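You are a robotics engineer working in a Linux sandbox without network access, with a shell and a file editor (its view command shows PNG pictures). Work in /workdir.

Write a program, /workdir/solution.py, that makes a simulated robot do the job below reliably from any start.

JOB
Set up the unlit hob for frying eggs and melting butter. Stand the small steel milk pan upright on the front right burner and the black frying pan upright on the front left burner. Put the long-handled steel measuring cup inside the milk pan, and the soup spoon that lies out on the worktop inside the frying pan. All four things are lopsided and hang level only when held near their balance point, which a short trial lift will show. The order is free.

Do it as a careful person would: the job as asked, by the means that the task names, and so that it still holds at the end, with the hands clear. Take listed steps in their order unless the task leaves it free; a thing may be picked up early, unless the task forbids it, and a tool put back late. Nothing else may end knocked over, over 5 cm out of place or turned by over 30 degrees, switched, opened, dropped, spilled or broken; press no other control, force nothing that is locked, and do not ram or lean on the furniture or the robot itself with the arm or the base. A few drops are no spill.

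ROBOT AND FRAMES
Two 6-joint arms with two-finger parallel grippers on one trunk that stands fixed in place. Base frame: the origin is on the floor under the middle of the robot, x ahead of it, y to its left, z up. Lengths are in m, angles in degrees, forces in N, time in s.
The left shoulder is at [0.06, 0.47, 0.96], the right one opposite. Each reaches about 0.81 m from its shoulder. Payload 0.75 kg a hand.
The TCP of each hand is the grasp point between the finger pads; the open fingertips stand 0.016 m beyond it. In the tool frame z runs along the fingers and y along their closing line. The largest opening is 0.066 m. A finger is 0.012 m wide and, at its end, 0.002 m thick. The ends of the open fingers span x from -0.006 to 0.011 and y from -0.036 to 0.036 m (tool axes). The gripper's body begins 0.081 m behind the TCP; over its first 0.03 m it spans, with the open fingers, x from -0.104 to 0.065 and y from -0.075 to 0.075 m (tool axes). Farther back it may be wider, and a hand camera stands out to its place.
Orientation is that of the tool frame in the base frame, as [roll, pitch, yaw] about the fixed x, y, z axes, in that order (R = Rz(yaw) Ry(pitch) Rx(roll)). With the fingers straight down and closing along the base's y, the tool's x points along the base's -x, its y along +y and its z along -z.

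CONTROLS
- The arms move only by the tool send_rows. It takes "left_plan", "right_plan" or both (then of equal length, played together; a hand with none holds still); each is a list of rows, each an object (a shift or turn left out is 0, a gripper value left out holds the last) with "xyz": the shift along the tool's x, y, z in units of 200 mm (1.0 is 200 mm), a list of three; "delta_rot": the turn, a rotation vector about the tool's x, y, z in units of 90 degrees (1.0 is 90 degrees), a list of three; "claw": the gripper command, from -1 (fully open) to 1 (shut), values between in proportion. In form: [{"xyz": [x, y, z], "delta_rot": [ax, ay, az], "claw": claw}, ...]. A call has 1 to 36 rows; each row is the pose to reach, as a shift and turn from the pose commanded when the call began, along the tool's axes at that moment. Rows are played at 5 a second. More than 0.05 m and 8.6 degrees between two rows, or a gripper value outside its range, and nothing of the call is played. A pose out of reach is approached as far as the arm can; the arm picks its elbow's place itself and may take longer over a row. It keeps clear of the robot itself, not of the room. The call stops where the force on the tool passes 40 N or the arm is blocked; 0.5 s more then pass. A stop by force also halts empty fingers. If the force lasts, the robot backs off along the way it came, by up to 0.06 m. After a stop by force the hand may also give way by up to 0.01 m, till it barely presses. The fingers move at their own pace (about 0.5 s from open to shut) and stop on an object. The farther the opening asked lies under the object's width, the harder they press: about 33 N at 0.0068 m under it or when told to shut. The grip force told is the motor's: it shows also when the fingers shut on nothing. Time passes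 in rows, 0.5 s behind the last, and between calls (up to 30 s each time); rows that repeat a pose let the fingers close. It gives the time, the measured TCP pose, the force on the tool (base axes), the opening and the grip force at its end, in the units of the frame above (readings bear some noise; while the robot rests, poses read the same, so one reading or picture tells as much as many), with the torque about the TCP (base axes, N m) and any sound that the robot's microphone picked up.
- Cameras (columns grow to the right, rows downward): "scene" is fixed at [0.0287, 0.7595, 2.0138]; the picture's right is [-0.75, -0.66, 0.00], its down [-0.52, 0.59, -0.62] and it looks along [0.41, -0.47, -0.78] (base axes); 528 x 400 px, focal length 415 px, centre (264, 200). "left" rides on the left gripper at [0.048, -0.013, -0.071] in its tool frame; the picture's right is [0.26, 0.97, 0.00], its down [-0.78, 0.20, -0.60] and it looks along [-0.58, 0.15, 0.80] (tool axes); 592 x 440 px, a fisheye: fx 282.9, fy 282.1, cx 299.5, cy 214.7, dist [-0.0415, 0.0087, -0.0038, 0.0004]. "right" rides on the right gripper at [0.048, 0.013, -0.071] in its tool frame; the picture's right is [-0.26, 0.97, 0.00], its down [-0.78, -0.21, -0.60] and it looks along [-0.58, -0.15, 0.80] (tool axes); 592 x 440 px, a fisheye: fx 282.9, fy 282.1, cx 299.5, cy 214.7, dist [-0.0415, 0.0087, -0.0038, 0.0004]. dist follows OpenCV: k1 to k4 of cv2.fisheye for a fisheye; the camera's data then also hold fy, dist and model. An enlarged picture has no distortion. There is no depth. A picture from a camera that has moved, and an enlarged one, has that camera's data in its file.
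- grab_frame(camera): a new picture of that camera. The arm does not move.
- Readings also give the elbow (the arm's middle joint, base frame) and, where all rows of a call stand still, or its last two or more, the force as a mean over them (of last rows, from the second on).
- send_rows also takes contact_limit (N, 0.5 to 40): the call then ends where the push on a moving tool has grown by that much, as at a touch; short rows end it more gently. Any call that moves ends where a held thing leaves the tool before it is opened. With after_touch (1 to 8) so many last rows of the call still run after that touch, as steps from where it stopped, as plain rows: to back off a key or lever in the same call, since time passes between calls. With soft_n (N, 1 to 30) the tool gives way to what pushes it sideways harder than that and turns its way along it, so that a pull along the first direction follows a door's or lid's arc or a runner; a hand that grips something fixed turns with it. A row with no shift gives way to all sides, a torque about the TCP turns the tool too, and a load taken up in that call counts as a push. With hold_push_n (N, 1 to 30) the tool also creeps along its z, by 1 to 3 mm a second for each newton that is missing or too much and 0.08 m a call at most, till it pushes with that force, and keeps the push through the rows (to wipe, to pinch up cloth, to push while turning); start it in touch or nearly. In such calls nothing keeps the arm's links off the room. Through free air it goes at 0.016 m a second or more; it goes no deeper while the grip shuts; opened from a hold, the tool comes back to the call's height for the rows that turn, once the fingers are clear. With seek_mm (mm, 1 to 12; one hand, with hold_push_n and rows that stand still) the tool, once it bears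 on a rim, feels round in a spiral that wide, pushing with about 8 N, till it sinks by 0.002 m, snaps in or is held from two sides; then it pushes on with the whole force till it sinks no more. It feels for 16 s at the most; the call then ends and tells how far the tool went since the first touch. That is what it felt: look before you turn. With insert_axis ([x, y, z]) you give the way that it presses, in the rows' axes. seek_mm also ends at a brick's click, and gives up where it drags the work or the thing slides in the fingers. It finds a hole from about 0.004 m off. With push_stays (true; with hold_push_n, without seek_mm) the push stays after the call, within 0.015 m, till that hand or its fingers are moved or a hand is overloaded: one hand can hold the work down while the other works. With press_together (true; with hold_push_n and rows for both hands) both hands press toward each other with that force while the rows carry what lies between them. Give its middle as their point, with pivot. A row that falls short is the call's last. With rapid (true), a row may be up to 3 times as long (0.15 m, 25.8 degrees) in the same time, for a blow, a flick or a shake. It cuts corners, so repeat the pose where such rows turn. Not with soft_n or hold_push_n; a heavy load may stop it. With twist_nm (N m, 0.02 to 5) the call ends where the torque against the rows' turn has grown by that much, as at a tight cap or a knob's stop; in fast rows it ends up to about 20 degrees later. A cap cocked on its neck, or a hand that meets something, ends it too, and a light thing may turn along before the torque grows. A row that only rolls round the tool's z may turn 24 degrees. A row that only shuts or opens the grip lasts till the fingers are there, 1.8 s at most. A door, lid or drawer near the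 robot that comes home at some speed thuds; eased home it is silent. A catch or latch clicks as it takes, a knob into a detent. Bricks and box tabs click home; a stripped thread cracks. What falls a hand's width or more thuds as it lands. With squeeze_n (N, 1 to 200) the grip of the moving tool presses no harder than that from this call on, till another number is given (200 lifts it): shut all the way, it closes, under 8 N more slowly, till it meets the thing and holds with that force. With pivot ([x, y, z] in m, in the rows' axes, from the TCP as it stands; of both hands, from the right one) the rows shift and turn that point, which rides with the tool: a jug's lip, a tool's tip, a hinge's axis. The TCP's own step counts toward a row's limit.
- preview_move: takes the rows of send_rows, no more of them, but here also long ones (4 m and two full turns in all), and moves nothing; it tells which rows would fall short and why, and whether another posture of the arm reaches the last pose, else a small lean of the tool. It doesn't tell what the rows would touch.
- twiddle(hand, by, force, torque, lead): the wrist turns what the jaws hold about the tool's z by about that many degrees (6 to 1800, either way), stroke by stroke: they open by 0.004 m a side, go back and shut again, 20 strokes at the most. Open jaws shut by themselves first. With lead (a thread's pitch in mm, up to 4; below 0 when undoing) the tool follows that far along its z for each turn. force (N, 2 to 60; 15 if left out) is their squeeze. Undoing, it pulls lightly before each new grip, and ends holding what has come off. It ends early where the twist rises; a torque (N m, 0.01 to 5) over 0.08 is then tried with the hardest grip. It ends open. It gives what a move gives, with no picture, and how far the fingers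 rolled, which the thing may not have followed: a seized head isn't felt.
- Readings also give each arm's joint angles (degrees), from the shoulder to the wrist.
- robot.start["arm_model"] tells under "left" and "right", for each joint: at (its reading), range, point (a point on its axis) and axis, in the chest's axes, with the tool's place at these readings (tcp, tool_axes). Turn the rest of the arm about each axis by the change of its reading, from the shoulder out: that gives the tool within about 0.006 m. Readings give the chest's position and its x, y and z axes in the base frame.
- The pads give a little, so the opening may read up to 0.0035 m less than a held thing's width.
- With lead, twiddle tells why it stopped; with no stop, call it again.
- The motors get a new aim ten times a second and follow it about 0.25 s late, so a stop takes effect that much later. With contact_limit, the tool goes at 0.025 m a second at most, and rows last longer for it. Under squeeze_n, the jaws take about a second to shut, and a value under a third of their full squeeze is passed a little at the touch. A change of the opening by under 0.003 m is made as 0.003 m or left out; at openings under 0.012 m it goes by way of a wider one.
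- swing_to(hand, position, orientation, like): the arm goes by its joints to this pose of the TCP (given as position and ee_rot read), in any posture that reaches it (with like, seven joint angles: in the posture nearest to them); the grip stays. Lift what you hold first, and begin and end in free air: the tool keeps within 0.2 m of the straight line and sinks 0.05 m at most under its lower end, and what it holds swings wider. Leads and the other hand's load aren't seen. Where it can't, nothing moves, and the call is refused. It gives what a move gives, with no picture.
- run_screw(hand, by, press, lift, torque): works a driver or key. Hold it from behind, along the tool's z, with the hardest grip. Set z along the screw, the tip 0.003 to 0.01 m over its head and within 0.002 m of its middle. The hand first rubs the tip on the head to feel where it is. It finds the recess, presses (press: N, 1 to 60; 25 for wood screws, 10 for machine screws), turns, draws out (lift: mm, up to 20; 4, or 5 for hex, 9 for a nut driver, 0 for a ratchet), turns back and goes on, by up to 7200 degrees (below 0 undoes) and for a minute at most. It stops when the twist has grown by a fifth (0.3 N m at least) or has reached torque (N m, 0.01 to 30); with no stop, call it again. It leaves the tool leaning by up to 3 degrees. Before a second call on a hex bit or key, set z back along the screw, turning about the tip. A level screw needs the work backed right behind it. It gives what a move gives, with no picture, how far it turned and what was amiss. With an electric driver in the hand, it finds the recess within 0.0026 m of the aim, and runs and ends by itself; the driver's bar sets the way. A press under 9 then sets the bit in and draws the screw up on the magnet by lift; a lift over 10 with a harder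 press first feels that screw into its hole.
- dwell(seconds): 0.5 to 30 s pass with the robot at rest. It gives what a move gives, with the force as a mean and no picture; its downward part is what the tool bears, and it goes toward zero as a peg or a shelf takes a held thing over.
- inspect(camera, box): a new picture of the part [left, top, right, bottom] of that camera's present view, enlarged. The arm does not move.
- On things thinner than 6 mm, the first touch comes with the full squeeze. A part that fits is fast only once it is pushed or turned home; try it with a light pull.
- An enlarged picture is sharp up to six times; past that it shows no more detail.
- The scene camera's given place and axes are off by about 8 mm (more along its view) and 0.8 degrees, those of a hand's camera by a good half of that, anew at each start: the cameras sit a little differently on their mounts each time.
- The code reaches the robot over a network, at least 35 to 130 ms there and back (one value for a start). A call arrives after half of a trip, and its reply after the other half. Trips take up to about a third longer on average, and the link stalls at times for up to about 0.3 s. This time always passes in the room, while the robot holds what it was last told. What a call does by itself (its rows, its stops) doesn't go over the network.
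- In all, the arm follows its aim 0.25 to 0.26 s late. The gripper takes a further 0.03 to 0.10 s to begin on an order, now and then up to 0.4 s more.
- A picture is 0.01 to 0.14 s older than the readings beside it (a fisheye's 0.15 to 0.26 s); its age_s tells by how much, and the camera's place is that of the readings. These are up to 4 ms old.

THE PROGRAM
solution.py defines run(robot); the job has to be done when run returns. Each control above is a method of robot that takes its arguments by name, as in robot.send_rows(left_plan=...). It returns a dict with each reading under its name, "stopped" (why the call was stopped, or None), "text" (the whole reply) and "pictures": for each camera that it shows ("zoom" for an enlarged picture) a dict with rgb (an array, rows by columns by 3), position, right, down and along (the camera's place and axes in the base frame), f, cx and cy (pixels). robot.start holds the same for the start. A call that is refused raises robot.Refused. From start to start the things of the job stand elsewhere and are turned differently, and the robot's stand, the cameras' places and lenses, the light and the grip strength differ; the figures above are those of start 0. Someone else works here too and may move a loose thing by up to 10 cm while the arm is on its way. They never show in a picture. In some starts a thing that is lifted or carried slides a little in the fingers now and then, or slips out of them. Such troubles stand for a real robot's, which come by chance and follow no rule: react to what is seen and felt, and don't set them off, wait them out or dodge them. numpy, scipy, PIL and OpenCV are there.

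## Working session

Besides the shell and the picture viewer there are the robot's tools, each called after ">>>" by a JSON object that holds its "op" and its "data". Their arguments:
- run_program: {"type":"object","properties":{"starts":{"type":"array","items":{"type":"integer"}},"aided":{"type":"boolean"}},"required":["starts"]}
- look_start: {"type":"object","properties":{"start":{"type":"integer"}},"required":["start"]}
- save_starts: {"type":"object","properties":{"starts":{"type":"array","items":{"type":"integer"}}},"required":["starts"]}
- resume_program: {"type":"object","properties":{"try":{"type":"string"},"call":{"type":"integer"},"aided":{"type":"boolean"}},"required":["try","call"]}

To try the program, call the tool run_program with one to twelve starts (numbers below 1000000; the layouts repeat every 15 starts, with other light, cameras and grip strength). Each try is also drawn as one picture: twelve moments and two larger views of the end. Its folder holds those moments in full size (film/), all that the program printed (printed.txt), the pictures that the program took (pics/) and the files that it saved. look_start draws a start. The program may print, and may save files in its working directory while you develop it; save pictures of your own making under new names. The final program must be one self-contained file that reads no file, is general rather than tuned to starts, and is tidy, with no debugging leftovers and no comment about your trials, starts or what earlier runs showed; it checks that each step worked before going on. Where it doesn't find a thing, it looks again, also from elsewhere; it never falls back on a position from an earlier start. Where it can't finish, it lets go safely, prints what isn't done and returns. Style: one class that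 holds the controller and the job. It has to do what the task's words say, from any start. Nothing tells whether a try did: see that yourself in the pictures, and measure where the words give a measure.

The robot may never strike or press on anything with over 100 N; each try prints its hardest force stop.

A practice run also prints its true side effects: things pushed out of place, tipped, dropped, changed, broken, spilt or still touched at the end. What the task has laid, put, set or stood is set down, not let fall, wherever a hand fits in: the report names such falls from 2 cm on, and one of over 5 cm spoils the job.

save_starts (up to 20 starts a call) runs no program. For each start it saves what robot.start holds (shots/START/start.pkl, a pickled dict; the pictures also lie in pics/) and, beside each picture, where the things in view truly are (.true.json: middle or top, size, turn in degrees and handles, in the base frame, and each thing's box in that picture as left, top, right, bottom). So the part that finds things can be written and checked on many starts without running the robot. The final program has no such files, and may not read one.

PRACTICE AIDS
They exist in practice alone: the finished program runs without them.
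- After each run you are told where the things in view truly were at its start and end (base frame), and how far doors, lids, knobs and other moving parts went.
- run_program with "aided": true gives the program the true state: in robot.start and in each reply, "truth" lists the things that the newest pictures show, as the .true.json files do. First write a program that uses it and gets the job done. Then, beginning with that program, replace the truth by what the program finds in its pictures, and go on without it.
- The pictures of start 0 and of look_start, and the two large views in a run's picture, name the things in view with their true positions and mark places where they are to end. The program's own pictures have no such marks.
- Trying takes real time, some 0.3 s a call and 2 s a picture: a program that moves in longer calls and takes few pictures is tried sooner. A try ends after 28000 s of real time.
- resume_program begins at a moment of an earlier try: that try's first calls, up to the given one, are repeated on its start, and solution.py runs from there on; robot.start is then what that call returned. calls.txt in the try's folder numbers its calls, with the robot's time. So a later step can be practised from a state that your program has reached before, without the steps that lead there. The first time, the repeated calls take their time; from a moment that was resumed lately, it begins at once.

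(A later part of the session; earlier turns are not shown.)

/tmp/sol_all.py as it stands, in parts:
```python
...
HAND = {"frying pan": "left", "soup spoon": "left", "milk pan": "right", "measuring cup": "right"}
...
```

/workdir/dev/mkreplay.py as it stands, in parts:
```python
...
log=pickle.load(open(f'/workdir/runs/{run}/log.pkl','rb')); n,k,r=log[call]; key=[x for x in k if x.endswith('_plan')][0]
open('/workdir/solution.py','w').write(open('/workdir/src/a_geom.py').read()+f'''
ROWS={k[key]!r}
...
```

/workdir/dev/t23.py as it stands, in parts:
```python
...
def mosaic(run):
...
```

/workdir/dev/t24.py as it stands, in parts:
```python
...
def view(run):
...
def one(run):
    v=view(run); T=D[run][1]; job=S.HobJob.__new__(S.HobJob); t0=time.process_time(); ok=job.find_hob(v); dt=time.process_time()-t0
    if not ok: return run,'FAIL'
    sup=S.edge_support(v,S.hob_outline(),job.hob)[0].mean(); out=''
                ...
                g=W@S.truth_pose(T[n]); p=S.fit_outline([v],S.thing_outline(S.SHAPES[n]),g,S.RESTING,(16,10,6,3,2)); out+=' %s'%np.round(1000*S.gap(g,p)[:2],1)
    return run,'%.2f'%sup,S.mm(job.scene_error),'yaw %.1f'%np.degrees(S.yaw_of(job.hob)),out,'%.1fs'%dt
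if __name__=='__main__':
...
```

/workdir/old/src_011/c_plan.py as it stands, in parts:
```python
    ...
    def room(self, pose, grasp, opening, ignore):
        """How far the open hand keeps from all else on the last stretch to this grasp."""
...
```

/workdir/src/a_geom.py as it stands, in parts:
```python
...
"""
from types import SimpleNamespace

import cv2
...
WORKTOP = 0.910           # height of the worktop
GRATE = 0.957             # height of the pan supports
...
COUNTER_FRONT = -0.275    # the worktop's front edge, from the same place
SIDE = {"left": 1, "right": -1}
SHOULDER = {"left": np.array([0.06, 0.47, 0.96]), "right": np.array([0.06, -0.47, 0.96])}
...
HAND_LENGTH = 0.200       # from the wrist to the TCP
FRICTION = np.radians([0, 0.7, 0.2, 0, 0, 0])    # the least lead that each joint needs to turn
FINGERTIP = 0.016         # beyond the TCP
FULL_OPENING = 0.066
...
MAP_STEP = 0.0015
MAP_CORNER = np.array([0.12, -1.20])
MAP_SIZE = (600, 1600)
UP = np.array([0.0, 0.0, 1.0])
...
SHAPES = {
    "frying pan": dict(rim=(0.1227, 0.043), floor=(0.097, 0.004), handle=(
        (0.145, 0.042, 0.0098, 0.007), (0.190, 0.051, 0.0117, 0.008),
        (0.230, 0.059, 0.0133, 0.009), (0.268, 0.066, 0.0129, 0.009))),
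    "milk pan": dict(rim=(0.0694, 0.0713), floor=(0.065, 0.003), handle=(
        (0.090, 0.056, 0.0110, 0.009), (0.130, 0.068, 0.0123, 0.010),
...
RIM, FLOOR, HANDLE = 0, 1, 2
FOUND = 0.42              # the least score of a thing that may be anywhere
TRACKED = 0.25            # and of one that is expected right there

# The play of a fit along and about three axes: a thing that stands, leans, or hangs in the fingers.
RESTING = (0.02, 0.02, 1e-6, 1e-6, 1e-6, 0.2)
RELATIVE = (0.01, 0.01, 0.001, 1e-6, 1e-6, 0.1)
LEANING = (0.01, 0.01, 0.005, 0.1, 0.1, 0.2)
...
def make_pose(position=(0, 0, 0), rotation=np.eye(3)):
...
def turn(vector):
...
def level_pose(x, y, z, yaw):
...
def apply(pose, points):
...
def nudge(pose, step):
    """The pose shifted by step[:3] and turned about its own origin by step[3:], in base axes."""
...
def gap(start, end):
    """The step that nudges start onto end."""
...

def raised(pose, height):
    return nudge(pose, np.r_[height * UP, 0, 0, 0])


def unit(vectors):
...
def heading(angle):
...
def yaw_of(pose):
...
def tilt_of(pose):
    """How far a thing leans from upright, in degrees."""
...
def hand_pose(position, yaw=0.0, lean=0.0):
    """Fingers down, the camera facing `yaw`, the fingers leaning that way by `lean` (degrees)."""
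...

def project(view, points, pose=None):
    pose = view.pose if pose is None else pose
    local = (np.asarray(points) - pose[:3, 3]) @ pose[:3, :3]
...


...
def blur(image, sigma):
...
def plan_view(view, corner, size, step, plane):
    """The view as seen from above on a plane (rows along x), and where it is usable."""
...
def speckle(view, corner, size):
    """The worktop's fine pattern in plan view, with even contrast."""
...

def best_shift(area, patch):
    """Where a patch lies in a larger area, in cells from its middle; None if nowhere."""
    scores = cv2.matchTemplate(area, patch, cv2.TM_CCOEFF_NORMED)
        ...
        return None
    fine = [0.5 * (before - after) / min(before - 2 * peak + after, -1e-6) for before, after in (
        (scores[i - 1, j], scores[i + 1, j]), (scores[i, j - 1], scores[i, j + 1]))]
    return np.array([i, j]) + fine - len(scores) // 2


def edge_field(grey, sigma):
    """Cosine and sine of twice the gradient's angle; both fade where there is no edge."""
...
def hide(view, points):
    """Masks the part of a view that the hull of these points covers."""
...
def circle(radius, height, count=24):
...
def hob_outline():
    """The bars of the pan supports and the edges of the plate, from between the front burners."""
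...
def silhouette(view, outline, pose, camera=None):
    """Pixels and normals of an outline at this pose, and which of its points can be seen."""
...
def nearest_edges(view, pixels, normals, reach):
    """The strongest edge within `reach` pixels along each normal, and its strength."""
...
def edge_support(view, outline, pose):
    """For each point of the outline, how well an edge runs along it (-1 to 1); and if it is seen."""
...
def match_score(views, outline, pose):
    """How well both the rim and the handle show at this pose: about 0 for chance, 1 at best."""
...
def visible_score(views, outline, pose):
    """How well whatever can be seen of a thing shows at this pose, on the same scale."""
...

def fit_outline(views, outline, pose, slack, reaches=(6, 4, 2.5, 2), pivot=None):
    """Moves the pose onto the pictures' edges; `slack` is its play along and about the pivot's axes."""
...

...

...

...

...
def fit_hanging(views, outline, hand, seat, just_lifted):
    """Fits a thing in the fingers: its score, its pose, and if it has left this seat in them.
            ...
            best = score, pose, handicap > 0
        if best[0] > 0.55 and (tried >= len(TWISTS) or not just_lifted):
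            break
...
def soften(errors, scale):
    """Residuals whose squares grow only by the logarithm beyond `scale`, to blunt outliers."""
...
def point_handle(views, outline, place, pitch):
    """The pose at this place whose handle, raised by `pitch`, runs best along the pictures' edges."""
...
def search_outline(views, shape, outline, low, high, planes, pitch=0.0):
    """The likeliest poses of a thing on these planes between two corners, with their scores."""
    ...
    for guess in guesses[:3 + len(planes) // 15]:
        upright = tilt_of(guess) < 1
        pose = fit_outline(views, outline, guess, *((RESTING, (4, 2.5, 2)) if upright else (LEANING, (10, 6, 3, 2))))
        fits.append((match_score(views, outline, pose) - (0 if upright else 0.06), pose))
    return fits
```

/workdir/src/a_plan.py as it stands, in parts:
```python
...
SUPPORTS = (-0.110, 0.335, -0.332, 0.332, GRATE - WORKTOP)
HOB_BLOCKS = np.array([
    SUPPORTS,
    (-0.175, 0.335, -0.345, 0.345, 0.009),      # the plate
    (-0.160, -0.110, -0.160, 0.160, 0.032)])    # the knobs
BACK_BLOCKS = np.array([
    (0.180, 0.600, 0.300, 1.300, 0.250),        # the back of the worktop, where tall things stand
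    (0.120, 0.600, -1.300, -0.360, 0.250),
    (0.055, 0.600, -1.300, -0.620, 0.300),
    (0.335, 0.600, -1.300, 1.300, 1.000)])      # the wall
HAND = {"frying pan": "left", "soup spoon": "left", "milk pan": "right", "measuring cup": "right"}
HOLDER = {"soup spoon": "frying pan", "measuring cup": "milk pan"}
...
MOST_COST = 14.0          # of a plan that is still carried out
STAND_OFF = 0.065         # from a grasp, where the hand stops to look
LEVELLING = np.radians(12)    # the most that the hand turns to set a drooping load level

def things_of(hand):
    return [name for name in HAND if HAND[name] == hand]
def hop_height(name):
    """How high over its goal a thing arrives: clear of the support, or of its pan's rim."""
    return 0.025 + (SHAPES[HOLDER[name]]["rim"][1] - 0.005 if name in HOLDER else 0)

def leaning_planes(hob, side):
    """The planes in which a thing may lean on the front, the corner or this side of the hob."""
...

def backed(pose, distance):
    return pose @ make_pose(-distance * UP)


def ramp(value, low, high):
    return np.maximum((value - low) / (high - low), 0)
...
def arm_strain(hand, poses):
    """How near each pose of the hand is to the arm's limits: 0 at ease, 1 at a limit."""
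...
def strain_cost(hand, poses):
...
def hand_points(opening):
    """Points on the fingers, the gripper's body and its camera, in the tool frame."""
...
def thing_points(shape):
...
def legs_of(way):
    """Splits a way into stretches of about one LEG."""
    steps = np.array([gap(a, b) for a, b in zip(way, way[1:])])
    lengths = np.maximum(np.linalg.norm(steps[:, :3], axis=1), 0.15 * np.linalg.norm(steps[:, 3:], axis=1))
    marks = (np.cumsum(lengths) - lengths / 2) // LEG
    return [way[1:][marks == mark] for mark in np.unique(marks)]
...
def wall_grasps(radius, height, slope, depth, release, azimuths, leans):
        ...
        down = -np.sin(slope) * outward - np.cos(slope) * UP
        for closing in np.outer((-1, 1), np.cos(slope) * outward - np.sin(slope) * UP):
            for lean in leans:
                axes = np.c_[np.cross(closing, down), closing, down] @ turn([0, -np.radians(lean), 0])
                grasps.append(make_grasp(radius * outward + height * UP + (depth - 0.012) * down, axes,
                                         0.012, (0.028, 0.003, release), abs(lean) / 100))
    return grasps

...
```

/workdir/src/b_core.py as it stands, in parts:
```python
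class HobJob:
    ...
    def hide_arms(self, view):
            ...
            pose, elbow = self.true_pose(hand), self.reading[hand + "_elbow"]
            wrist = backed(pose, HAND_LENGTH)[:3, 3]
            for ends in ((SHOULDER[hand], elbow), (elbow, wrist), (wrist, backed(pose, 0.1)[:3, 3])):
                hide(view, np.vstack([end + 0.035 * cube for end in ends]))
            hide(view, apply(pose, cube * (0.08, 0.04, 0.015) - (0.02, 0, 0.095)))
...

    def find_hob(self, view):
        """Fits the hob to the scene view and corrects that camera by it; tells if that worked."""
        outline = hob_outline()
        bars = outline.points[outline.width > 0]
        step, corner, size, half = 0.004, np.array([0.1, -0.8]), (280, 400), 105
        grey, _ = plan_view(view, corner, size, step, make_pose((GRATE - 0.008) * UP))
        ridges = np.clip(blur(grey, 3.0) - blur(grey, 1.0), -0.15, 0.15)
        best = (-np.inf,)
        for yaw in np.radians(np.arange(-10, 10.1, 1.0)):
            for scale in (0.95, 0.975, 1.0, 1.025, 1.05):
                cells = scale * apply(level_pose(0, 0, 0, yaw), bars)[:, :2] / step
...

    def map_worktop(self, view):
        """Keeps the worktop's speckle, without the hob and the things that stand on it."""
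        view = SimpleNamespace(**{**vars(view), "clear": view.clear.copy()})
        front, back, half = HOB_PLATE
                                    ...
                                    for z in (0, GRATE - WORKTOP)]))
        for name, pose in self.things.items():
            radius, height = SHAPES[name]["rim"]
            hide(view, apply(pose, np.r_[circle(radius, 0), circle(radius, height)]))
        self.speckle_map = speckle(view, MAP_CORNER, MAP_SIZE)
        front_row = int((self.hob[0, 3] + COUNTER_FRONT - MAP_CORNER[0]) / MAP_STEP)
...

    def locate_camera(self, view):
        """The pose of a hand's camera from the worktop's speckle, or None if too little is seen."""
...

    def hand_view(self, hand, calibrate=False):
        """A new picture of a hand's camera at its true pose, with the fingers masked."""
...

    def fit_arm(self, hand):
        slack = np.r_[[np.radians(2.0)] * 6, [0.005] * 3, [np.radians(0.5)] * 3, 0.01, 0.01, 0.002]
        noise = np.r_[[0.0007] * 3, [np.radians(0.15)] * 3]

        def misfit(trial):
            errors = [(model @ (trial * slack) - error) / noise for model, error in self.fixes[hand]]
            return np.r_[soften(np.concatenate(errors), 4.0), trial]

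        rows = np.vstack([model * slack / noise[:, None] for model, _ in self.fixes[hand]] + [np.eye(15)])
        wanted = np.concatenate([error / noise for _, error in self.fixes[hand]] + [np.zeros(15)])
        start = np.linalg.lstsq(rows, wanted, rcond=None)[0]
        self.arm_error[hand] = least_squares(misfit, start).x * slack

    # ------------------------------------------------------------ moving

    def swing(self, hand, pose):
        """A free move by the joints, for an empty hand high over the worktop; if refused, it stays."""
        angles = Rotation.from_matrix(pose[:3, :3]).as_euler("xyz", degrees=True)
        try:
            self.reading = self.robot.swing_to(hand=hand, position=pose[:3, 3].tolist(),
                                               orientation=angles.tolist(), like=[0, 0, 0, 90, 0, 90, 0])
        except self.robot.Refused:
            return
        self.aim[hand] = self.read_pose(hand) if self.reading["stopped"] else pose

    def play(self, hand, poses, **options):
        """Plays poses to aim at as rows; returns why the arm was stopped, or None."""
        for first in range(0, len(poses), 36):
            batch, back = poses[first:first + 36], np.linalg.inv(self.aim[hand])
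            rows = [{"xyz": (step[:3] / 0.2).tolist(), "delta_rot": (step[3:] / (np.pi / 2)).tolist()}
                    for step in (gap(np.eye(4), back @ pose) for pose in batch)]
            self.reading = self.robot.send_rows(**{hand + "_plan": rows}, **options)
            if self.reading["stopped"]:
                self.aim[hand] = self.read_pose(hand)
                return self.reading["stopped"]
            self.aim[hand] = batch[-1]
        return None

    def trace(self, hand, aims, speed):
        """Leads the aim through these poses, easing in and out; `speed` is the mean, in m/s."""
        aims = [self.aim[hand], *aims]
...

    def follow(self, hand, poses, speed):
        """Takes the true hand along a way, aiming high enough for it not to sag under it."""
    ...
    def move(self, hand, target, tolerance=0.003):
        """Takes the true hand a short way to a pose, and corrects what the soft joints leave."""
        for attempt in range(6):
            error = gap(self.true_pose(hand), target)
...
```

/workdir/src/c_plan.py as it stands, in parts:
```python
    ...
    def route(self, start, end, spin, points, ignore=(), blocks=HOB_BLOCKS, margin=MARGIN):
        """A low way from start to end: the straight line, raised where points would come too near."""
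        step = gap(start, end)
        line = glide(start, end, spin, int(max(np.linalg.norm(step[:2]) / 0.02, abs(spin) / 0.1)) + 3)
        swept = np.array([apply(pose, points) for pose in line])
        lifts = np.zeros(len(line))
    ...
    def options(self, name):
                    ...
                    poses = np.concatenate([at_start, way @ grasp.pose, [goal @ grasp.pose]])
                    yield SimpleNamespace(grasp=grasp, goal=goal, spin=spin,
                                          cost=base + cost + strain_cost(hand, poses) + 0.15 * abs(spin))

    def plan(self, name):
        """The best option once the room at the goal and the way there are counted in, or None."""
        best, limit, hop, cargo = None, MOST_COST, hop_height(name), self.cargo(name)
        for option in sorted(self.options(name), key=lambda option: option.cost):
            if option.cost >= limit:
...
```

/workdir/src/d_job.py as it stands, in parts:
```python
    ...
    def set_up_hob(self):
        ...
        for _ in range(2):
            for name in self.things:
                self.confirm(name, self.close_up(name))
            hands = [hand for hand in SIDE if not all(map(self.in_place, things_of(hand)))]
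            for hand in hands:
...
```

```bash
cd /workdir; python3 - <<'E'
b='src/b_core.py'; s=open(b).read()
a=s.index('    def find_hob(self, view):'); e=s.index('    def map_worktop(')
s=s[:a]+'''    def find_hob(self, view):
        """Fits the hob to the scene view and corrects that camera by it; tells if that worked."""
        outline = hob_outline()
        fits = [fit_hob(view, outline, scale) for scale in (0.95, 0.975, 1.0, 1.025, 1.05)]
        score, camera, hob = max(fits, key=lambda fit: fit[0])
        if score >= 0.35:
            self.scene_error, self.hob, view.pose = gap(view.pose, camera), hob, camera
        return score >= 0.35

'''+s[e:]
open(b,'w').write(s)
g='src/a_geom.py'; s=open(g).read()
s+='''

def spot_hob(view, bars, scale):
    """The pose at which the hob's bars, enlarged by `scale`, best cover a view's dark ridges."""
    step, corner, size, half = 0.004, np.array([0.1, -0.8]), (280, 400), 105
    grey, _ = plan_view(view, corner, size, step, make_pose((GRATE - 0.008) * UP))
    ridges = np.clip(blur(grey, 3.0) - blur(grey, 1.0), -0.15, 0.15)
    matches = []
    for yaw in np.radians(np.arange(-10, 10.1, 1.0)):
        cells = apply(level_pose(0, 0, 0, yaw), scale * bars)[:, :2] / step
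        template = np.zeros((2 * half + 1, 2 * half + 1), np.float32)
        template[tuple((cells.round().astype(int) + half).T)] = 1
        _, score, _, (j, i) = cv2.minMaxLoc(cv2.matchTemplate(ridges, template, cv2.TM_CCORR))
        matches.append((score, *(corner + step * (np.array([i, j]) + half)), yaw))
    _, x, y, yaw = max(matches)
    return level_pose(x, y, WORKTOP, yaw)


def fit_hob(view, outline, scale):
    """Fits the hob and the camera, from where the hob seems `scale` times its size.

    Gives the score of the fit, the camera's pose and the hob's.
    """
    bars = outline.points[outline.width > 0]
    spotted = spot_hob(view, bars, scale)
    seeming = project(view, apply(spotted, bars * (scale, scale, 1)))
    slack = np.r_[[0.008] * 3, [np.radians(0.8)] * 3, 0.1, 0.1, np.radians(2)]

    def unpack(trial):
        *shift, x, y, yaw = trial * slack
        return nudge(view.pose, shift), level_pose(*spotted[:3, 3] + (x, y, 0), yaw)

    def coarse_misfit(trial):
        camera, hob = unpack(trial)
        return np.r_[0.3 * (project(view, apply(hob, bars), camera) - seeming).ravel(), trial]

    def misfit(trial):
        camera, hob = unpack(trial)
        errors = ((silhouette(view, outline, hob, camera)[0] - edges) * normals).sum(axis=1)
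        return np.r_[2 * soften(errors * (strength > 0.1), reach / 4), trial]

    best = least_squares(coarse_misfit, np.r_[np.zeros(8), yaw_of(spotted) / slack[8]]).x
    for reach in (8, 5, 3, 2, 2):
        camera, hob = unpack(best)
        pixels, normals, _ = silhouette(view, outline, hob, camera)
        edges, strength = nearest_edges(view, pixels, normals, reach)
        best = least_squares(misfit, best).x
    camera, hob = unpack(best)
    corrected = SimpleNamespace(**{**vars(view), "pose": camera})
    return edge_support(corrected, outline, hob)[0].mean(), camera, hob
'''
open(g,'w').write(s)
E
cd dev; sed -i "s/    if not ok: return run,'FAIL'/    if not ok: return run,'FAIL'\n    SC=[round(float(S.fit_hob(view(run),S.hob_outline(),k)[0]),2) for k in (.95,.975,1,1.025,1.05)]/; s/'%.1fs'%dt/'%.1fs'%dt,SC/" t24.py; python3 t24.py
```

```text
004_start1 0.61 [0.0 0.0 7.9 | 0.2 0.1 -0.0] yaw 0.3  [1.4 0.4] [-0.4  2. ] 1.6s [0.36, 0.61, 0.61, 0.61, 0.54]
004_start10 0.83 [-0.0 0.1 -4.8 | 0.0 -0.2 0.0] yaw -0.0  [0.4 2.5] [ 0.7 -0.2] 1.2s [0.15, 0.83, 0.83, 0.83, 0.83]
005_start10 0.83 [-0.0 0.1 -4.8 | 0.0 -0.2 0.0] yaw -0.0  [0.4 2.5] [ 0.7 -0.2] 1.2s [0.15, 0.83, 0.83, 0.83, 0.83]
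006_start2 0.87 [0.0 0.0 4.3 | -0.2 0.3 0.0] yaw -0.2  [-0.1  0.3] [ 0.2 -0.6] 2.2s [0.35, 0.87, 0.87, 0.87, 0.37]
007_start2 0.87 [0.0 0.0 4.3 | -0.2 0.3 0.0] yaw -0.2  [-0.1  0.3] [ 0.2 -0.6] 2.1s [0.35, 0.87, 0.87, 0.87, 0.37]
007_start3 0.68 [-0.0 0.0 1.1 | -0.0 -0.1 0.1] yaw -0.4  [ 0.2 -0.4] [ 0.2 -0.1] 1.3s [0.57, 0.68, 0.68, 0.68, 0.59]
007_start7 0.86 [-0.1 0.0 6.6 | -0.0 -0.5 -0.0] yaw 0.2  [ 0.4 -0.5] [0.2 0.6] 1.5s [0.4, 0.86, 0.86, 0.86, 0.32]
008_start15 0.81 [-0.0 -0.0 -4.5 | 0.5 -0.4 -0.1] yaw 0.6  [-0.9 -0.1] [ 0.2 -0.1] 1.3s [0.34, 0.81, 0.81, 0.81, 0.65]
008_start16 0.78 [0.1 0.1 -16.3 | 0.4 0.5 0.0] yaw -0.2  [1.5 0.6] [-2.9  0.3] 1.7s [0.48, 0.48, 0.78, 0.78, 0.78]
008_start19 0.84 [-0.1 0.0 5.8 | 0.2 -0.8 -0.1] yaw 0.6  [ 0.6 -0. ] [-0.4  0.8] 1.4s [0.7, 0.84, 0.84, 0.84, 0.33]
008_start20 0.69 [-0.0 -0.0 -12.4 | -0.3 -0.4 -0.1] yaw 0.3  [ 0.1 -0.5] [ 0.4 -0.2] 1.4s [0.6, 0.69, 0.69, 0.69, 0.63]
008_start21 0.69 [0.0 0.1 5.7 | -0.2 0.1 0.0] yaw 0.0  [ 0.4 -0.2] [-0.5  0.5] 1.6s [0.39, 0.69, 0.69, 0.69, 0.59]
008_start23 0.73 [-0.0 0.1 0.1 | -0.4 -0.3 0.1] yaw -0.3  [-0.1  0.2] [0.  0.7] 1.5s [0.38, 0.44, 0.73, 0.73, 0.73]
008_start24 0.64 [0.0 -0.2 2.3 | 1.0 0.1 0.0] yaw -0.2  [0.8 0.3] [1.6 1.5] 1.6s [0.42, 0.51, 0.54, 0.64, 0.56]
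008_start25 0.68 [0.0 0.0 4.1 | -0.2 0.1 -0.0] yaw 0.1  [0.4 0.6] [ 0.7 -0.5] 1.7s [0.42, 0.41, 0.68, 0.68, 0.58]
010_start16 0.78 [0.1 0.0 -16.3 | 0.4 0.5 0.0] yaw -0.2  [1.5 0.6] [-2.9  0.3] 1.7s [0.48, 0.48, 0.78, 0.78, 0.78]
010_start17 0.67 [-0.0 0.1 1.9 | -0.2 -0.1 -0.0] yaw 0.1  [ 0.5 -0.3] [ 1.2 -0.7] 1.5s [0.58, 0.67, 0.67, 0.67, 0.53]
010_start18 0.85 [-0.1 0.0 1.3 | 0.2 -0.5 -0.0] yaw 0.3  [0.2 0.5] [-0.4  0.6] 1.7s [0.16, 0.85, 0.85, 0.85, 0.51]
010_start20 0.69 [-0.0 0.0 -12.4 | -0.3 -0.4 -0.1] yaw 0.3  [ 0.2 -0.4] [ 0.4 -0.3] 1.3s [0.6, 0.69, 0.69, 0.69, 0.63]
010_start26 0.73 [0.1 -0.0 -8.8 | 0.4 0.4 -0.1] yaw 0.5  [0.5 2.7] [-0.3  0.4] 1.6s [0.16, 0.73, 0.73, 0.73, 0.55]
010_start27 0.70 [-0.0 -0.1 9.2 | 0.4 -0.1 0.1] yaw -0.4  [0.2 1.4] [-0.3  0.4] 1.5s [0.6, 0.7, 0.7, 0.7, 0.44]
010_start28 0.55 [0.0 -0.1 14.5 | 0.6 -0.0 -0.0] yaw 0.3  [ 0.7 -0.2] [-0.3 -0.3] 1.3s [0.55, 0.55, 0.55, 0.55, 0.55]
010_start29 0.61 [-0.0 0.3 6.2 | -0.9 -0.2 -0.1] yaw 0.5  [0.6 0.2] [-0.4 -1.8] 1.4s [0.61, 0.61, 0.61, 0.54, 0.43]
011_start30 0.75 [-0.0 0.2 -6.1 | -0.7 -0.2 -0.2] yaw 1.1  [-0.9 -0.4] [0.3 0. ] 1.6s [0.32, 0.32, 0.71, 0.75, 0.75]
011_start31 0.82 [-0.0 0.1 5.8 | -0.5 0.4 -0.0] yaw 0.1  [0.7 0.3] [-2.2  0.9] 1.7s [0.45, 0.82, 0.82, 0.82, 0.31]
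011_start32 0.66 [-0.1 -0.1 -0.3 | 0.5 -0.8 0.0] yaw -0.2  [ 0.5 -0.3] [ 1.9 -1.4] 1.8s [0.17, 0.43, 0.66, 0.66, 0.66]
011_start33 0.68 [0.1 0.1 1.0 | -0.0 0.8 -0.0] yaw 0.1  [-0.   0.9] [-1.6  1. ] 1.6s [0.16, 0.27, 0.68, 0.68, 0.53]
011_start34 0.82 [0.0 0.1 -3.3 | -0.8 0.1 0.0] yaw -0.1  [ 0.4 -0.1] [ 0.3 -0.7] 1.4s [0.47, 0.82, 0.82, 0.82, 0.28]
011_start35 0.88 [-0.1 -0.0 0.5 | 0.2 -0.5 -0.0] yaw -0.1  [0.  0.3] [-0.4  0.3] 1.9s [0.41, 0.88, 0.88, 0.88, 0.36]
012_start1 0.61 [0.0 -0.0 7.8 | 0.2 0.1 -0.0] yaw 0.3  [1.4 0.4] [-0.4  2. ] 1.6s [0.36, 0.61, 0.61, 0.61, 0.54]
012_start10 0.83 [-0.0 0.1 -4.8 | 0.0 -0.2 0.0] yaw -0.0  [0.4 2.5] [ 0.7 -0.2] 1.1s [0.15, 0.83, 0.83, 0.83, 0.83]
012_start4 0.73 [0.1 -0.0 -5.4 | -0.1 0.5 -0.0] yaw 0.3  [ 0.5 -0.3] [-0.  -0.2] 1.3s [0.06, 0.44, 0.73, 0.73, 0.73]
012_start7 0.86 [-0.1 -0.0 6.6 | -0.0 -0.5 -0.0] yaw 0.2  [ 0.4 -0.5] [0.2 0.6] 1.5s [0.4, 0.86, 0.86, 0.86, 0.32]
012_start8 0.75 [0.0 -0.1 17.2 | 0.6 0.2 0.1] yaw -0.4  [-0.1 -0. ] [-0.3  1.4] 1.5s [0.75, 0.75, 0.75, 0.75, 0.33]
013_start36 0.64 [0.0 0.1 9.0 | 0.0 0.1 0.0] yaw 0.0  [ 0.2 -0.3] [-0.3 -0.3] 1.6s [0.55, 0.64, 0.64, 0.59, 0.1]
013_start37 0.75 [-0.1 0.1 13.9 | 0.3 -0.9 -0.1] yaw 0.3  [ 0.5 -0.4] [-0.1  0.3] 1.7s [0.43, 0.71, 0.75, 0.75, 0.57]
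013_start38 0.81 [-0.2 -0.0 6.3 | -0.3 -1.1 0.0] yaw -0.1  [-0.1  0.5] [-0.3  0.9] 1.7s [0.16, 0.81, 0.81, 0.81, 0.31]
013_start39 0.79 [-0.1 0.1 -14.1 | -0.1 -1.3 0.1] yaw -0.4  [0.5 0.3] [0.9 0.3] 1.3s [0.18, 0.79, 0.79, 0.79, 0.79]
013_start40 0.76 [-0.0 0.0 -3.9 | -0.3 0.2 0.1] yaw -0.7  [ 0.1 -0.2] [ 1.6 -0.6] 1.2s [0.76, 0.76, 0.76, 0.76, 0.33]
013_start41 0.83 [0.1 0.1 0.1 | -0.4 0.5 0.0] yaw -0.3  [0.1 2.1] [-0.6  0.2] 1.4s [0.23, 0.45, 0.83, 0.83, 0.83]
013_start42 0.80 [-0.1 0.0 -1.0 | 0.1 -0.7 -0.0] yaw 0.3  [0.6 2. ] [-0.4  0.3] 1.5s [0.42, 0.8, 0.8, 0.8, 0.79]
013_start43 0.76 [-0.0 0.0 6.1 | -0.2 -0.1 0.1] yaw -0.5  [0.1 0.4] [ 0.6 -0.5] 1.5s [0.48, 0.76, 0.76, 0.76, 0.68]
013_start44 0.77 [0.0 0.0 8.5 | -0.6 -0.2 0.1] yaw -0.3  [0.6 2.4] [ 0.8 -0.5] 1.4s [0.14, 0.77, 0.77, 0.77, 0.77]
```

```bash
cd /workdir; python3 - <<'E'
def sub(path, old, new):
    s=open(path).read(); assert s.count(old)==1,(path,old,s.count(old)); open(path,'w').write(s.replace(old,new))
sub('src/b_core.py','for scale in (0.95, 0.975, 1.0, 1.025, 1.05)]','for scale in np.linspace(0.96, 1.05, 10)]')
sub('src/d_job.py','''            for name in self.things:
                self.confirm(name, self.close_up(name))
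''','''            for name in [name for name in HAND if self.in_place(name)]:
                self.confirm(name, self.close_up(name))
''')
E
cat src/{a_geom,a_plan,b_core,c_plan,d_job}.py | awk 'length>100{c++} length>105{d++} length>110{e++} END{print c,d,e,NR}'; for f in a_geom a_plan b_core c_plan d_job; do awk -v f=$f 'length>108{print f":"NR": "$0}' src/$f.py; done; python3 -m pycodestyle --version; python3 -m pyflakes --version
```

```text
62 26 12 1414
a_geom:426:         pose = fit_outline(views, outline, guess, *((RESTING, (4, 2.5, 2)) if upright else (LEANING, (10, 6, 3, 2))))
a_plan:103:     camera = [(x, y, z) for x, z in ((0.065, -0.058), (0.05, -0.069)) for y in np.linspace(-0.035, 0.035, 6)]
a_plan:147:     return (np.linalg.norm(np.maximum(outside, 0), axis=0) + np.minimum(outside.max(axis=0), 0)).min(axis=-1)
a_plan:180:     return SimpleNamespace(pose=make_pose(contact + (depth - FINGERTIP) * axes[:, 2], axes), contact=contact,
b_core:66:                 warp = np.c_[np.diag(scale), mosaic.centre - scale * tile.centre - (zoom * left, zoom * top)]
b_core:220:         lengths = np.maximum(np.linalg.norm(steps[:, :3], axis=1), 0.3 * np.linalg.norm(steps[:, 3:], axis=1))
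b_core:226:         return self.play(hand, [nudge(aims[leg], steps[leg] * (place - leg)) for leg, place in zip(legs, places)])
b_core:239:         extra = (self.idle_lead[hand] + FRICTION * np.sign(wanted) - lead) * (np.abs(wanted) > np.radians(0.2))
d_job:26:         for x, y, z, yaw, lean in ((0.0, 0.42, 1.14, 0, 0), (0.0, 0.70, 1.14, 0, 0), (0.11, 0.72, 1.11, -80, 0),
d_job:40:             self.travel(hand, hand_pose(position, np.degrees(facing), np.interp(distance, (0.5, 0.62), (0, 20))))
d_job:54:             pan, (radius, floor), (height, pitch) = self.things[HOLDER[name]], SHAPES[HOLDER[name]]["floor"], IN_PAN[name]
d_job:58:             fits += [(score, pose) for score, pose in search_outline(*model, low, high, list(leaning_planes(self.hob, SIDE[HAND[name]])))
d_job:123:         way = self.route(start, target, spin, hand_points(self.opening(hand)), (), np.r_[HOB_BLOCKS, BACK_BLOCKS], 0.025)
d_job:132:             self.travel(hand, hand_pose(SHOULDER[hand] + 0.32 * heading(facing) + 0.18 * UP, np.degrees(facing)))
d_job:141:             if any(self.move(hand, backed(self.things[name] @ grasp.pose, distance)) for distance in distances):
d_job:149:         return self.load is not None and 0.0006 < self.opening(HAND[self.load.name]) < self.load.grasp.width + 0.008
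d_job:218:         points = np.r_[thing_points(SHAPES[name]), apply(self.hand_on_load(), hand_points(self.opening(hand)))]
python3.13: No module named pycodestyle
python3.13: No module named pyflakes
```

```bash
cd /workdir; for f in a_geom a_plan b_core c_plan d_job; do awk -v f=$f 'length>100{print f":"NR": "$0}' src/$f.py; done | cut -c1-170
```

```text
a_geom:310:     fine = np.clip(0.25 * (before - after) / np.minimum(before - 2 * peak + after, -1e-6), -0.5, 0.5)
a_geom:315:     """For each point of the outline, how well an edge runs along it (-1 to 1); and if it is seen."""
a_geom:339:     """Moves the pose onto the pictures' edges; `slack` is its play along and about the pivot's axes."""
a_geom:406:     return [(score[i, j], plane @ make_pose((low[0] + step * i, low[1] + step * j, 0))) for i, j in peaks]
a_geom:410:     """The pose at this place whose handle, raised by `pitch`, runs best along the pictures' edges."""
a_geom:421:     guesses = [point_handle(views, outline, place, pitch) for _, place in rings[:8 + len(planes) // 3]]
a_geom:426:         pose = fit_outline(views, outline, guess, *((RESTING, (4, 2.5, 2)) if upright else (LEANING, (10, 6, 3, 2))))
a_plan:103:     camera = [(x, y, z) for x, z in ((0.065, -0.058), (0.05, -0.069)) for y in np.linspace(-0.035, 0.035, 6)]
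a_plan:147:     return (np.linalg.norm(np.maximum(outside, 0), axis=0) + np.minimum(outside.max(axis=0), 0)).min(axis=-1)
a_plan:163:     lengths = np.maximum(np.linalg.norm(steps[:, :3], axis=1), 0.15 * np.linalg.norm(steps[:, 3:], axis=1))
a_plan:180:     return SimpleNamespace(pose=make_pose(contact + (depth - FINGERTIP) * axes[:, 2], axes), contact=contact,
a_plan:191:                 axes = np.c_[np.cross(closing, down), closing, down] @ turn([0, -np.radians(lean), 0])
a_plan:192:                 grasps.append(make_grasp(radius * outward + height * UP + (depth - 0.012) * down, axes,
a_plan:199:     return [make_grasp(np.array([x, 0, height]), hand_pose(UP, yaw, lean)[:3, :3], depth - abs(lean) / 7000,
a_plan:208:         "frying pan": wall_grasps(0.1227, 0.043, 33, 0.036, 0.028, (-60, -45, -35, 35, 45, 60), (0,)),
a_plan:211:         "measuring cup": wall_grasps(0.039, 0.052, 3, 0.026, 0.018, (-90, -70, -50, 50, 70, 90), leans)
b_core:21:         self.idle_lead = {hand: np.zeros(6) for hand in SIDE}    # the middle of each joint's friction
b_core:36:             for ends in ((SHOULDER[hand], elbow), (elbow, wrist), (wrist, backed(pose, 0.1)[:3, 3])):
b_core:66:                 warp = np.c_[np.diag(scale), mosaic.centre - scale * tile.centre - (zoom * left, zoom * top)]
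b_core:137:                     if (patch == 0).mean() > 0.3 or np.linalg.norm(spot - view.pose[:2, 3]) > 2.5 * height:
b_core:156:             trial = least_squares(lambda values: np.r_[2 * soften(errors(values), 0.7), values], trial).x
b_core:166:         view.clear[np.hypot(columns - view.centre[0], rows - view.centre[1]) > 0.98 * view.focal[0]] = 0
b_core:183:             errors = [(model @ (trial * slack) - error) / noise for model, error in self.fixes[hand]]
b_core:186:         rows = np.vstack([model * slack / noise[:, None] for model, _ in self.fixes[hand]] + [np.eye(15)])
b_core:194:         """A free move by the joints, for an empty hand high over the worktop; if refused, it stays."""
b_core:198:                                                orientation=angles.tolist(), like=[0, 0, 0, 90, 0, 90, 0])
b_core:207:             rows = [{"xyz": (step[:3] / 0.2).tolist(), "delta_rot": (step[3:] / (np.pi / 2)).tolist()}
b_core:220:         lengths = np.maximum(np.linalg.norm(steps[:, :3], axis=1), 0.3 * np.linalg.norm(steps[:, 3:], axis=1))
b_core:226:         return self.play(hand, [nudge(aims[leg], steps[leg] * (place - leg)) for leg, place in zip(legs, places)])
b_core:235:         """Moves the hand by a small step; a joint that turns back is first led through its friction."""
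b_core:239:         extra = (self.idle_lead[hand] + FRICTION * np.sign(wanted) - lead) * (np.abs(wanted) > np.radians(0.2))
c_plan:35:             (x, y), yaws = -0.012 * unit(grasp.contact[:2]) * (grasp.contact[0] < 0.08), range(45, 316, 15)
c_plan:41:         """A low way from start to end: the straight line, raised where points would come too near."""
c_plan:43:         line = glide(start, end, spin, int(max(np.linalg.norm(step[:2]) / 0.02, abs(spin) / 0.1)) + 3)
c_plan:49:         heights = np.minimum(np.maximum.accumulate(heights), np.maximum.accumulate(heights[::-1])[::-1])
c_plan:56:         points[..., 2] = np.maximum(points[..., 2], pose[2, 3] + 0.02)    # what it stands on is no obstacle
c_plan:61:         """Every grasp with every goal and way round that the arm can reach, each with a rough cost."""
c_plan:66:             base = grasp.cost + 10 * grasp.lever + self.tightness(start, grasp, grasp.opening, [name])
c_plan:74:                                           cost=base + cost + strain_cost(hand, poses) + 0.15 * abs(spin))
c_plan:87:             way = self.route(raised(self.things[name], 0.02), raised(goal, hop), option.spin, points, cargo)
d_job:26:         for x, y, z, yaw, lean in ((0.0, 0.42, 1.14, 0, 0), (0.0, 0.70, 1.14, 0, 0), (0.11, 0.72, 1.11, -80, 0),
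d_job:40:             self.travel(hand, hand_pose(position, np.degrees(facing), np.interp(distance, (0.5, 0.62), (0, 20))))
d_job:54:             pan, (radius, floor), (height, pitch) = self.things[HOLDER[name]], SHAPES[HOLDER[name]]["floor"], IN_PAN[name]
d_job:58:             fits += [(score, pose) for score, pose in search_outline(*model, low, high, list(leaning_planes(self.hob, SIDE[HAND[name]])))
d_job:68:         return self.search(name, views, np.array([x + COUNTER_FRONT, near]), np.array([x + 0.25, far]))
d_job:92:         """A thing from close by, where edges count as a match over more pixels, and from the scene."""
d_job:123:         way = self.route(start, target, spin, hand_points(self.opening(hand)), (), np.r_[HOB_BLOCKS, BACK_BLOCKS], 0.025)
d_job:132:             self.travel(hand, hand_pose(SHOULDER[hand] + 0.32 * heading(facing) + 0.18 * UP, np.degrees(facing)))
d_job:141:             if any(self.move(hand, backed(self.things[name] @ grasp.pose, distance)) for distance in distances):
d_job:149:         return self.load is not None and 0.0006 < self.opening(HAND[self.load.name]) < self.load.grasp.width + 0.008
d_job:152:         """Refits the load in the fingers, where it may have turned or slid; tells if it was seen."""
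d_job:182:         return self.clearance(apply(below, thing_points(SHAPES[self.load.name])), self.load.cargo) > 0
d_job:198:                                     gripped=held, seat=held, held=held, score=0, leeway=np.radians(15))
d_job:203:             if not self.holds() or missing > 0.004 and self.correct(hand, np.r_[missing * UP, 0, 0, 0]):
d_job:210:         If the load shifts in the fingers, it stops short, but only where there is room to set it down.
d_job:218:         points = np.r_[thing_points(SHAPES[name]), apply(self.hand_on_load(), hand_points(self.opening(hand)))]
d_job:238:             error, step = gap(self.true_pose(hand), bottom), min(np.clip(height / 2, 0.005, 0.015), height)
d_job:241:             unfollowed = 0.0 if before - height > 0.6 * step else unfollowed + step - (before - height)
d_job:289:         return np.hypot(x, y) < 0.45 * SHAPES[holder]["floor"][0] and z < 0.025 and tilt_of(pose) < 25
d_job:292:         """One go at taking a thing to its goal; unless it is seen there afterwards, it is in doubt."""
d_job:312:             lost |= {name for name in names if name in self.in_doubt - lost and not self.look_for(name)}
d_job:321:         """Finds the hob and maps the worktop; gives the scene picture, or None if there is no hob."""
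```

```bash
cd /workdir; cp -r src old/src_014pre; python3 - <<'E'
def sub(path, old, new):
    path='src/'+path+'.py'; s=open(path).read(); assert s.count(old)==1,(path,old,s.count(old)); open(path,'w').write(s.replace(old,new))
# ---------------- a_geom
g='a_geom'
sub(g,'''    fine = np.clip(0.25 * (before - after) / np.minimum(before - 2 * peak + after, -1e-6), -0.5, 0.5)
''','''    fine = np.clip(0.5 * vertex(before, peak, after), -0.5, 0.5)
''')
sub(g,'''    fine = [0.5 * (before - after) / min(before - 2 * peak + after, -1e-6) for before, after in (
        (scores[i - 1, j], scores[i + 1, j]), (scores[i, j - 1], scores[i, j + 1]))]
''','''    fine = vertex(*scores[i - 1:i + 2, j]), vertex(*scores[i, j - 1:j + 2])
''')
sub(g,'''def best_shift(area, patch):
''','''def vertex(before, peak, after):
    """Where a parabola through three values is highest, in steps from the middle one."""
    return 0.5 * (before - after) / np.minimum(before - 2 * peak + after, -1e-6)


def best_shift(area, patch):
''')
sub(g,'"""For each point of the outline, how well an edge runs along it (-1 to 1); and if it is seen."""','"""How well an edge runs along each point of the outline (-1 to 1), and if it is seen."""')
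sub(g,'''"""Moves the pose onto the pictures' edges; `slack` is its play along and about the pivot's axes."""''','''"""Moves the pose onto the pictures' edges; `slack` is its play in the pivot's axes."""''')
sub(g,'''    return [(score[i, j], plane @ make_pose((low[0] + step * i, low[1] + step * j, 0))) for i, j in peaks]
''','''    return [(score[i, j], plane @ make_pose((low[0] + step * i, low[1] + step * j, 0)))
            for i, j in peaks]
''')
sub(g,'''"""The pose at this place whose handle, raised by `pitch`, runs best along the pictures' edges."""''','''"""The pose at this place whose handle, raised by `pitch`, runs best along the edges."""''')
sub(g,'''    guesses = [point_handle(views, outline, place, pitch) for _, place in rings[:8 + len(planes) // 3]]
''','''    guesses = [point_handle(views, outline, place, pitch)
               for _, place in rings[:8 + len(planes) // 3]]
''')
sub(g,'''        upright = tilt_of(guess) < 1
        pose = fit_outline(views, outline, guess, *((RESTING, (4, 2.5, 2)) if upright else (LEANING, (10, 6, 3, 2))))
        fits.append((match_score(views, outline, pose) - (0 if upright else 0.06), pose))
''','''        if tilt_of(guess) < 1:
            pose, handicap = fit_outline(views, outline, guess, RESTING, (4, 2.5, 2)), 0.0
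        else:
            pose, handicap = fit_outline(views, outline, guess, LEANING), 0.06
        fits.append((match_score(views, outline, pose) - handicap, pose))
''')
sub(g,'def fit_outline(views, outline, pose, slack, reaches=(6, 4, 2.5, 2), pivot=None):','def fit_outline(views, outline, pose, slack, reaches=(10, 6, 3, 2), pivot=None):')
sub(g,'''def raised(pose, height):
    return nudge(pose, np.r_[height * UP, 0, 0, 0])
''','''def step_lengths(poses, radius):
    """How far each pose is from the next, with a turn counted at this radius."""
    steps = np.array([gap(a, b) for a, b in zip(poses, poses[1:])])
    shifts, turns = np.linalg.norm(steps[:, :3], axis=1), np.linalg.norm(steps[:, 3:], axis=1)
    return np.maximum(shifts, radius * turns)


def raised(pose, height):
    return nudge(pose, np.r_[height * UP, 0, 0, 0])


def backed(pose, distance):
    """A hand's pose drawn back along its fingers."""
    return pose @ make_pose(-distance * UP)
''')
# ---------------- a_plan
p='a_plan'
sub(p,'''def backed(pose, distance):
    return pose @ make_pose(-distance * UP)


''','')
sub(p,'''    camera = [(x, y, z) for x, z in ((0.065, -0.058), (0.05, -0.069)) for y in np.linspace(-0.035, 0.035, 6)]
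''','''    camera = [(x, y, z) for x, z in ((0.065, -0.058), (0.05, -0.069))
              for y in np.linspace(-0.035, 0.035, 6)]
''')
sub(p,'''    return (np.linalg.norm(np.maximum(outside, 0), axis=0) + np.minimum(outside.max(axis=0), 0)).min(axis=-1)
''','''    distances = np.linalg.norm(np.maximum(outside, 0), axis=0) + np.minimum(outside.max(axis=0), 0)
    return distances.min(axis=-1)
''')
sub(p,'''    steps = np.array([gap(a, b) for a, b in zip(way, way[1:])])
    lengths = np.maximum(np.linalg.norm(steps[:, :3], axis=1), 0.15 * np.linalg.norm(steps[:, 3:], axis=1))
''','''    lengths = step_lengths(way, 0.15)
''')
sub(p,'''    return SimpleNamespace(pose=make_pose(contact + (depth - FINGERTIP) * axes[:, 2], axes), contact=contact,
                           opening=openings[0], width=openings[1], release=openings[2], cost=cost)
''','''    pose = make_pose(contact + (depth - FINGERTIP) * axes[:, 2], axes)
    return SimpleNamespace(pose=pose, contact=contact, cost=cost,
                           opening=openings[0], width=openings[1], release=openings[2])
''')
sub(p,'''        for closing in np.outer((-1, 1), np.cos(slope) * outward - np.sin(slope) * UP):
            for lean in leans:
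                axes = np.c_[np.cross(closing, down), closing, down] @ turn([0, -np.radians(lean), 0])
                grasps.append(make_grasp(radius * outward + height * UP + (depth - 0.012) * down, axes,
                                         0.012, (0.028, 0.003, release), abs(lean) / 100))
''','''        contact = radius * outward + height * UP + (depth - 0.012) * down
        for closing in np.outer((-1, 1), np.cos(slope) * outward - np.sin(slope) * UP):
            axes = np.c_[np.cross(closing, down), closing, down]
            grasps += [make_grasp(contact, axes @ turn([0, -np.radians(lean), 0]), 0.012,
                                  (0.028, 0.003, release), abs(lean) / 100) for lean in leans]
''')
sub(p,'''    return [make_grasp(np.array([x, 0, height]), hand_pose(UP, yaw, lean)[:3, :3], depth - abs(lean) / 7000,
                       (0.038, width, width + 0.013), abs(lean) / 100 + (yaw == 0) * 0.2)
''','''    contact, openings = np.array([x, 0, height]), (0.038, width, width + 0.013)
    return [make_grasp(contact, hand_pose(contact, yaw, lean)[:3, :3], depth - abs(lean) / 7000,
                       openings, abs(lean) / 100 + (yaw == 0) * 0.2)
''')
sub(p,'''        "frying pan": wall_grasps(0.1227, 0.043, 33, 0.036, 0.028, (-60, -45, -35, 35, 45, 60), (0,)),
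''','''        "frying pan": wall_grasps(0.1227, 0.043, 33, 0.036, 0.028,
                                  (-60, -45, -35, 35, 45, 60), (0,)),
''')
sub(p,'''        "measuring cup": wall_grasps(0.039, 0.052, 3, 0.026, 0.018, (-90, -70, -50, 50, 70, 90), leans)
        + handle_grasps(0.059, 0.0513, 0.017, 0.023, (-15,) + leans)
        + handle_grasps(0.100, 0.0515, 0.018, 0.023, (-15,) + leans),
''','''        "measuring cup": [
            *wall_grasps(0.039, 0.052, 3, 0.026, 0.018, (-90, -70, -50, 50, 70, 90), leans),
            *handle_grasps(0.059, 0.0513, 0.017, 0.023, (-15, *leans)),
            *handle_grasps(0.100, 0.0515, 0.018, 0.023, (-15, *leans))],
''')
s=open('src/a_plan.py').read(); a=s.index('HAND = {'); b=s.index('def things_of')
s=s[:a]+'''
# The hand that handles each thing, and the pan that each small thing goes into.
HAND = {"frying pan": "left", "soup spoon": "left", "milk pan": "right", "measuring cup": "right"}
HOLDER = {"soup spoon": "frying pan", "measuring cup": "milk pan"}
# How a small thing rests in its pan, as height and pitch: the cup's handle lies on the rim.
IN_PAN = {"soup spoon": (0.0, 0.0), "measuring cup": (0.0056, np.radians(9))}
# About where each thing balances, from its bowl's middle toward its handle.
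BALANCE = {"frying pan": 0.045, "milk pan": 0.035, "measuring cup": 0.025, "soup spoon": 0.045}

STAND_OFF = 0.065             # from a grasp, where the hand stops to look
TRIAL_LIFT = 0.025            # its height, at which a load also arrives over its place
LEG = 0.04                    # a load is carried this far between two looks at it
MARGIN = 0.018                # and keeps this far from everything
LEVELLING = np.radians(12)    # the most that the hand turns to set a drooping load level
MOST_COST = 14.0              # of a plan that is still carried out


'''+s[b:]
s=s.replace("    return 0.025 + (SHAPES[HOLDER","    return TRIAL_LIFT + (SHAPES[HOLDER")
open('src/a_plan.py','w').write(s)
# ---------------- b_core
b='b_core'
sub(b,'''        self.idle_lead = {hand: np.zeros(6) for hand in SIDE}    # the middle of each joint's friction
''','''        # Per joint: the lead of its aim in the middle of its friction.
        self.idle_lead = {hand: np.zeros(6) for hand in SIDE}
''')
sub(b,'''            wrist = backed(pose, HAND_LENGTH)[:3, 3]
            for ends in ((SHOULDER[hand], elbow), (elbow, wrist), (wrist, backed(pose, 0.1)[:3, 3])):
''','''            wrist, gripper = backed(pose, HAND_LENGTH)[:3, 3], backed(pose, 0.1)[:3, 3]
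            for ends in ((SHOULDER[hand], elbow), (elbow, wrist), (wrist, gripper)):
''')
sub(b,'''                warp = np.c_[np.diag(scale), mosaic.centre - scale * tile.centre - (zoom * left, zoom * top)]
                place = np.s_[zoom * top:zoom * top + rows, zoom * left:zoom * left + columns]
                fine = cv2.warpAffine(tile.grey, warp, coarse[place].shape[::-1],
                                      borderMode=cv2.BORDER_REPLICATE)
''','''                shift = mosaic.centre - scale * tile.centre - (zoom * left, zoom * top)
                place = np.s_[zoom * top:zoom * top + rows, zoom * left:zoom * left + columns]
                fine = cv2.warpAffine(tile.grey, np.c_[np.diag(scale), shift],
                                      coarse[place].shape[::-1], borderMode=cv2.BORDER_REPLICATE)
''')
sub(b,'''        for name, pose in self.things.items():
            radius, height = SHAPES[name]["rim"]
            hide(view, apply(pose, np.r_[circle(radius, 0), circle(radius, height)]))
''','')
sub(b,'''"""Keeps the worktop's speckle, without the hob and the things that stand on it."""''','''"""Keeps the worktop's speckle, without the hob."""''')
s=open('src/b_core.py').read(); a=s.index('    def locate_camera('); e=s.index('    def hand_view(')
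s=s[:a]+'''    def match_speckle(self, view, reach):
        """Spots of the worktop where a view shows them, and where the map has them within reach."""
        half, cells = 14, 380
        padded, height = np.pad(self.speckle_map, cells), view.pose[2, 3] - WORKTOP
        below = view.pose[:2, 3] + 0.3 * height * view.pose[:2, 2]
        first = ((below - MAP_CORNER) / MAP_STEP).astype(int) - cells // 2
        first = np.clip(first, 50 - cells, np.array(MAP_SIZE) - 50)
        corner = MAP_CORNER + first * MAP_STEP
        pattern, span = speckle(view, corner, (cells, cells)), 2 * (half + reach) + 1
        seen, mapped = [], []
        for i, j in product(range(half, cells - half, half), repeat=2):
            spot = corner + MAP_STEP * np.array([i, j])
            patch = pattern[i - half:i + half + 1, j - half:j + half + 1]
            if (patch == 0).mean() > 0.3 or np.linalg.norm(spot - view.pose[:2, 3]) > 2.5 * height:
                continue
            row, column = first + (i, j) + cells - half - reach
            shift = best_shift(padded[row:row + span, column:column + span], patch)
            if shift is not None:
                seen.append(np.r_[spot, WORKTOP])
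                mapped.append(np.r_[spot + MAP_STEP * shift, WORKTOP])
        return np.array(seen), np.array(mapped)

    def locate_camera(self, view):
        """The pose of a hand's camera from the worktop's speckle, or None if too little is seen."""
        slack, best = np.r_[[0.02] * 3, [0.06] * 3], np.zeros(6)

        def errors(trial):
            return project(view, mapped[agree], nudge(view.pose, trial * slack)) - pixels[agree]

        def misfit(trial):
            return np.r_[2 * soften(errors(trial).ravel(), 0.7), trial]

        for reach in (36, 6, 3):
            guess = copy_view(view, pose=nudge(view.pose, best * slack))
            seen, mapped = self.match_speckle(guess, reach)
            if len(seen) < 12:
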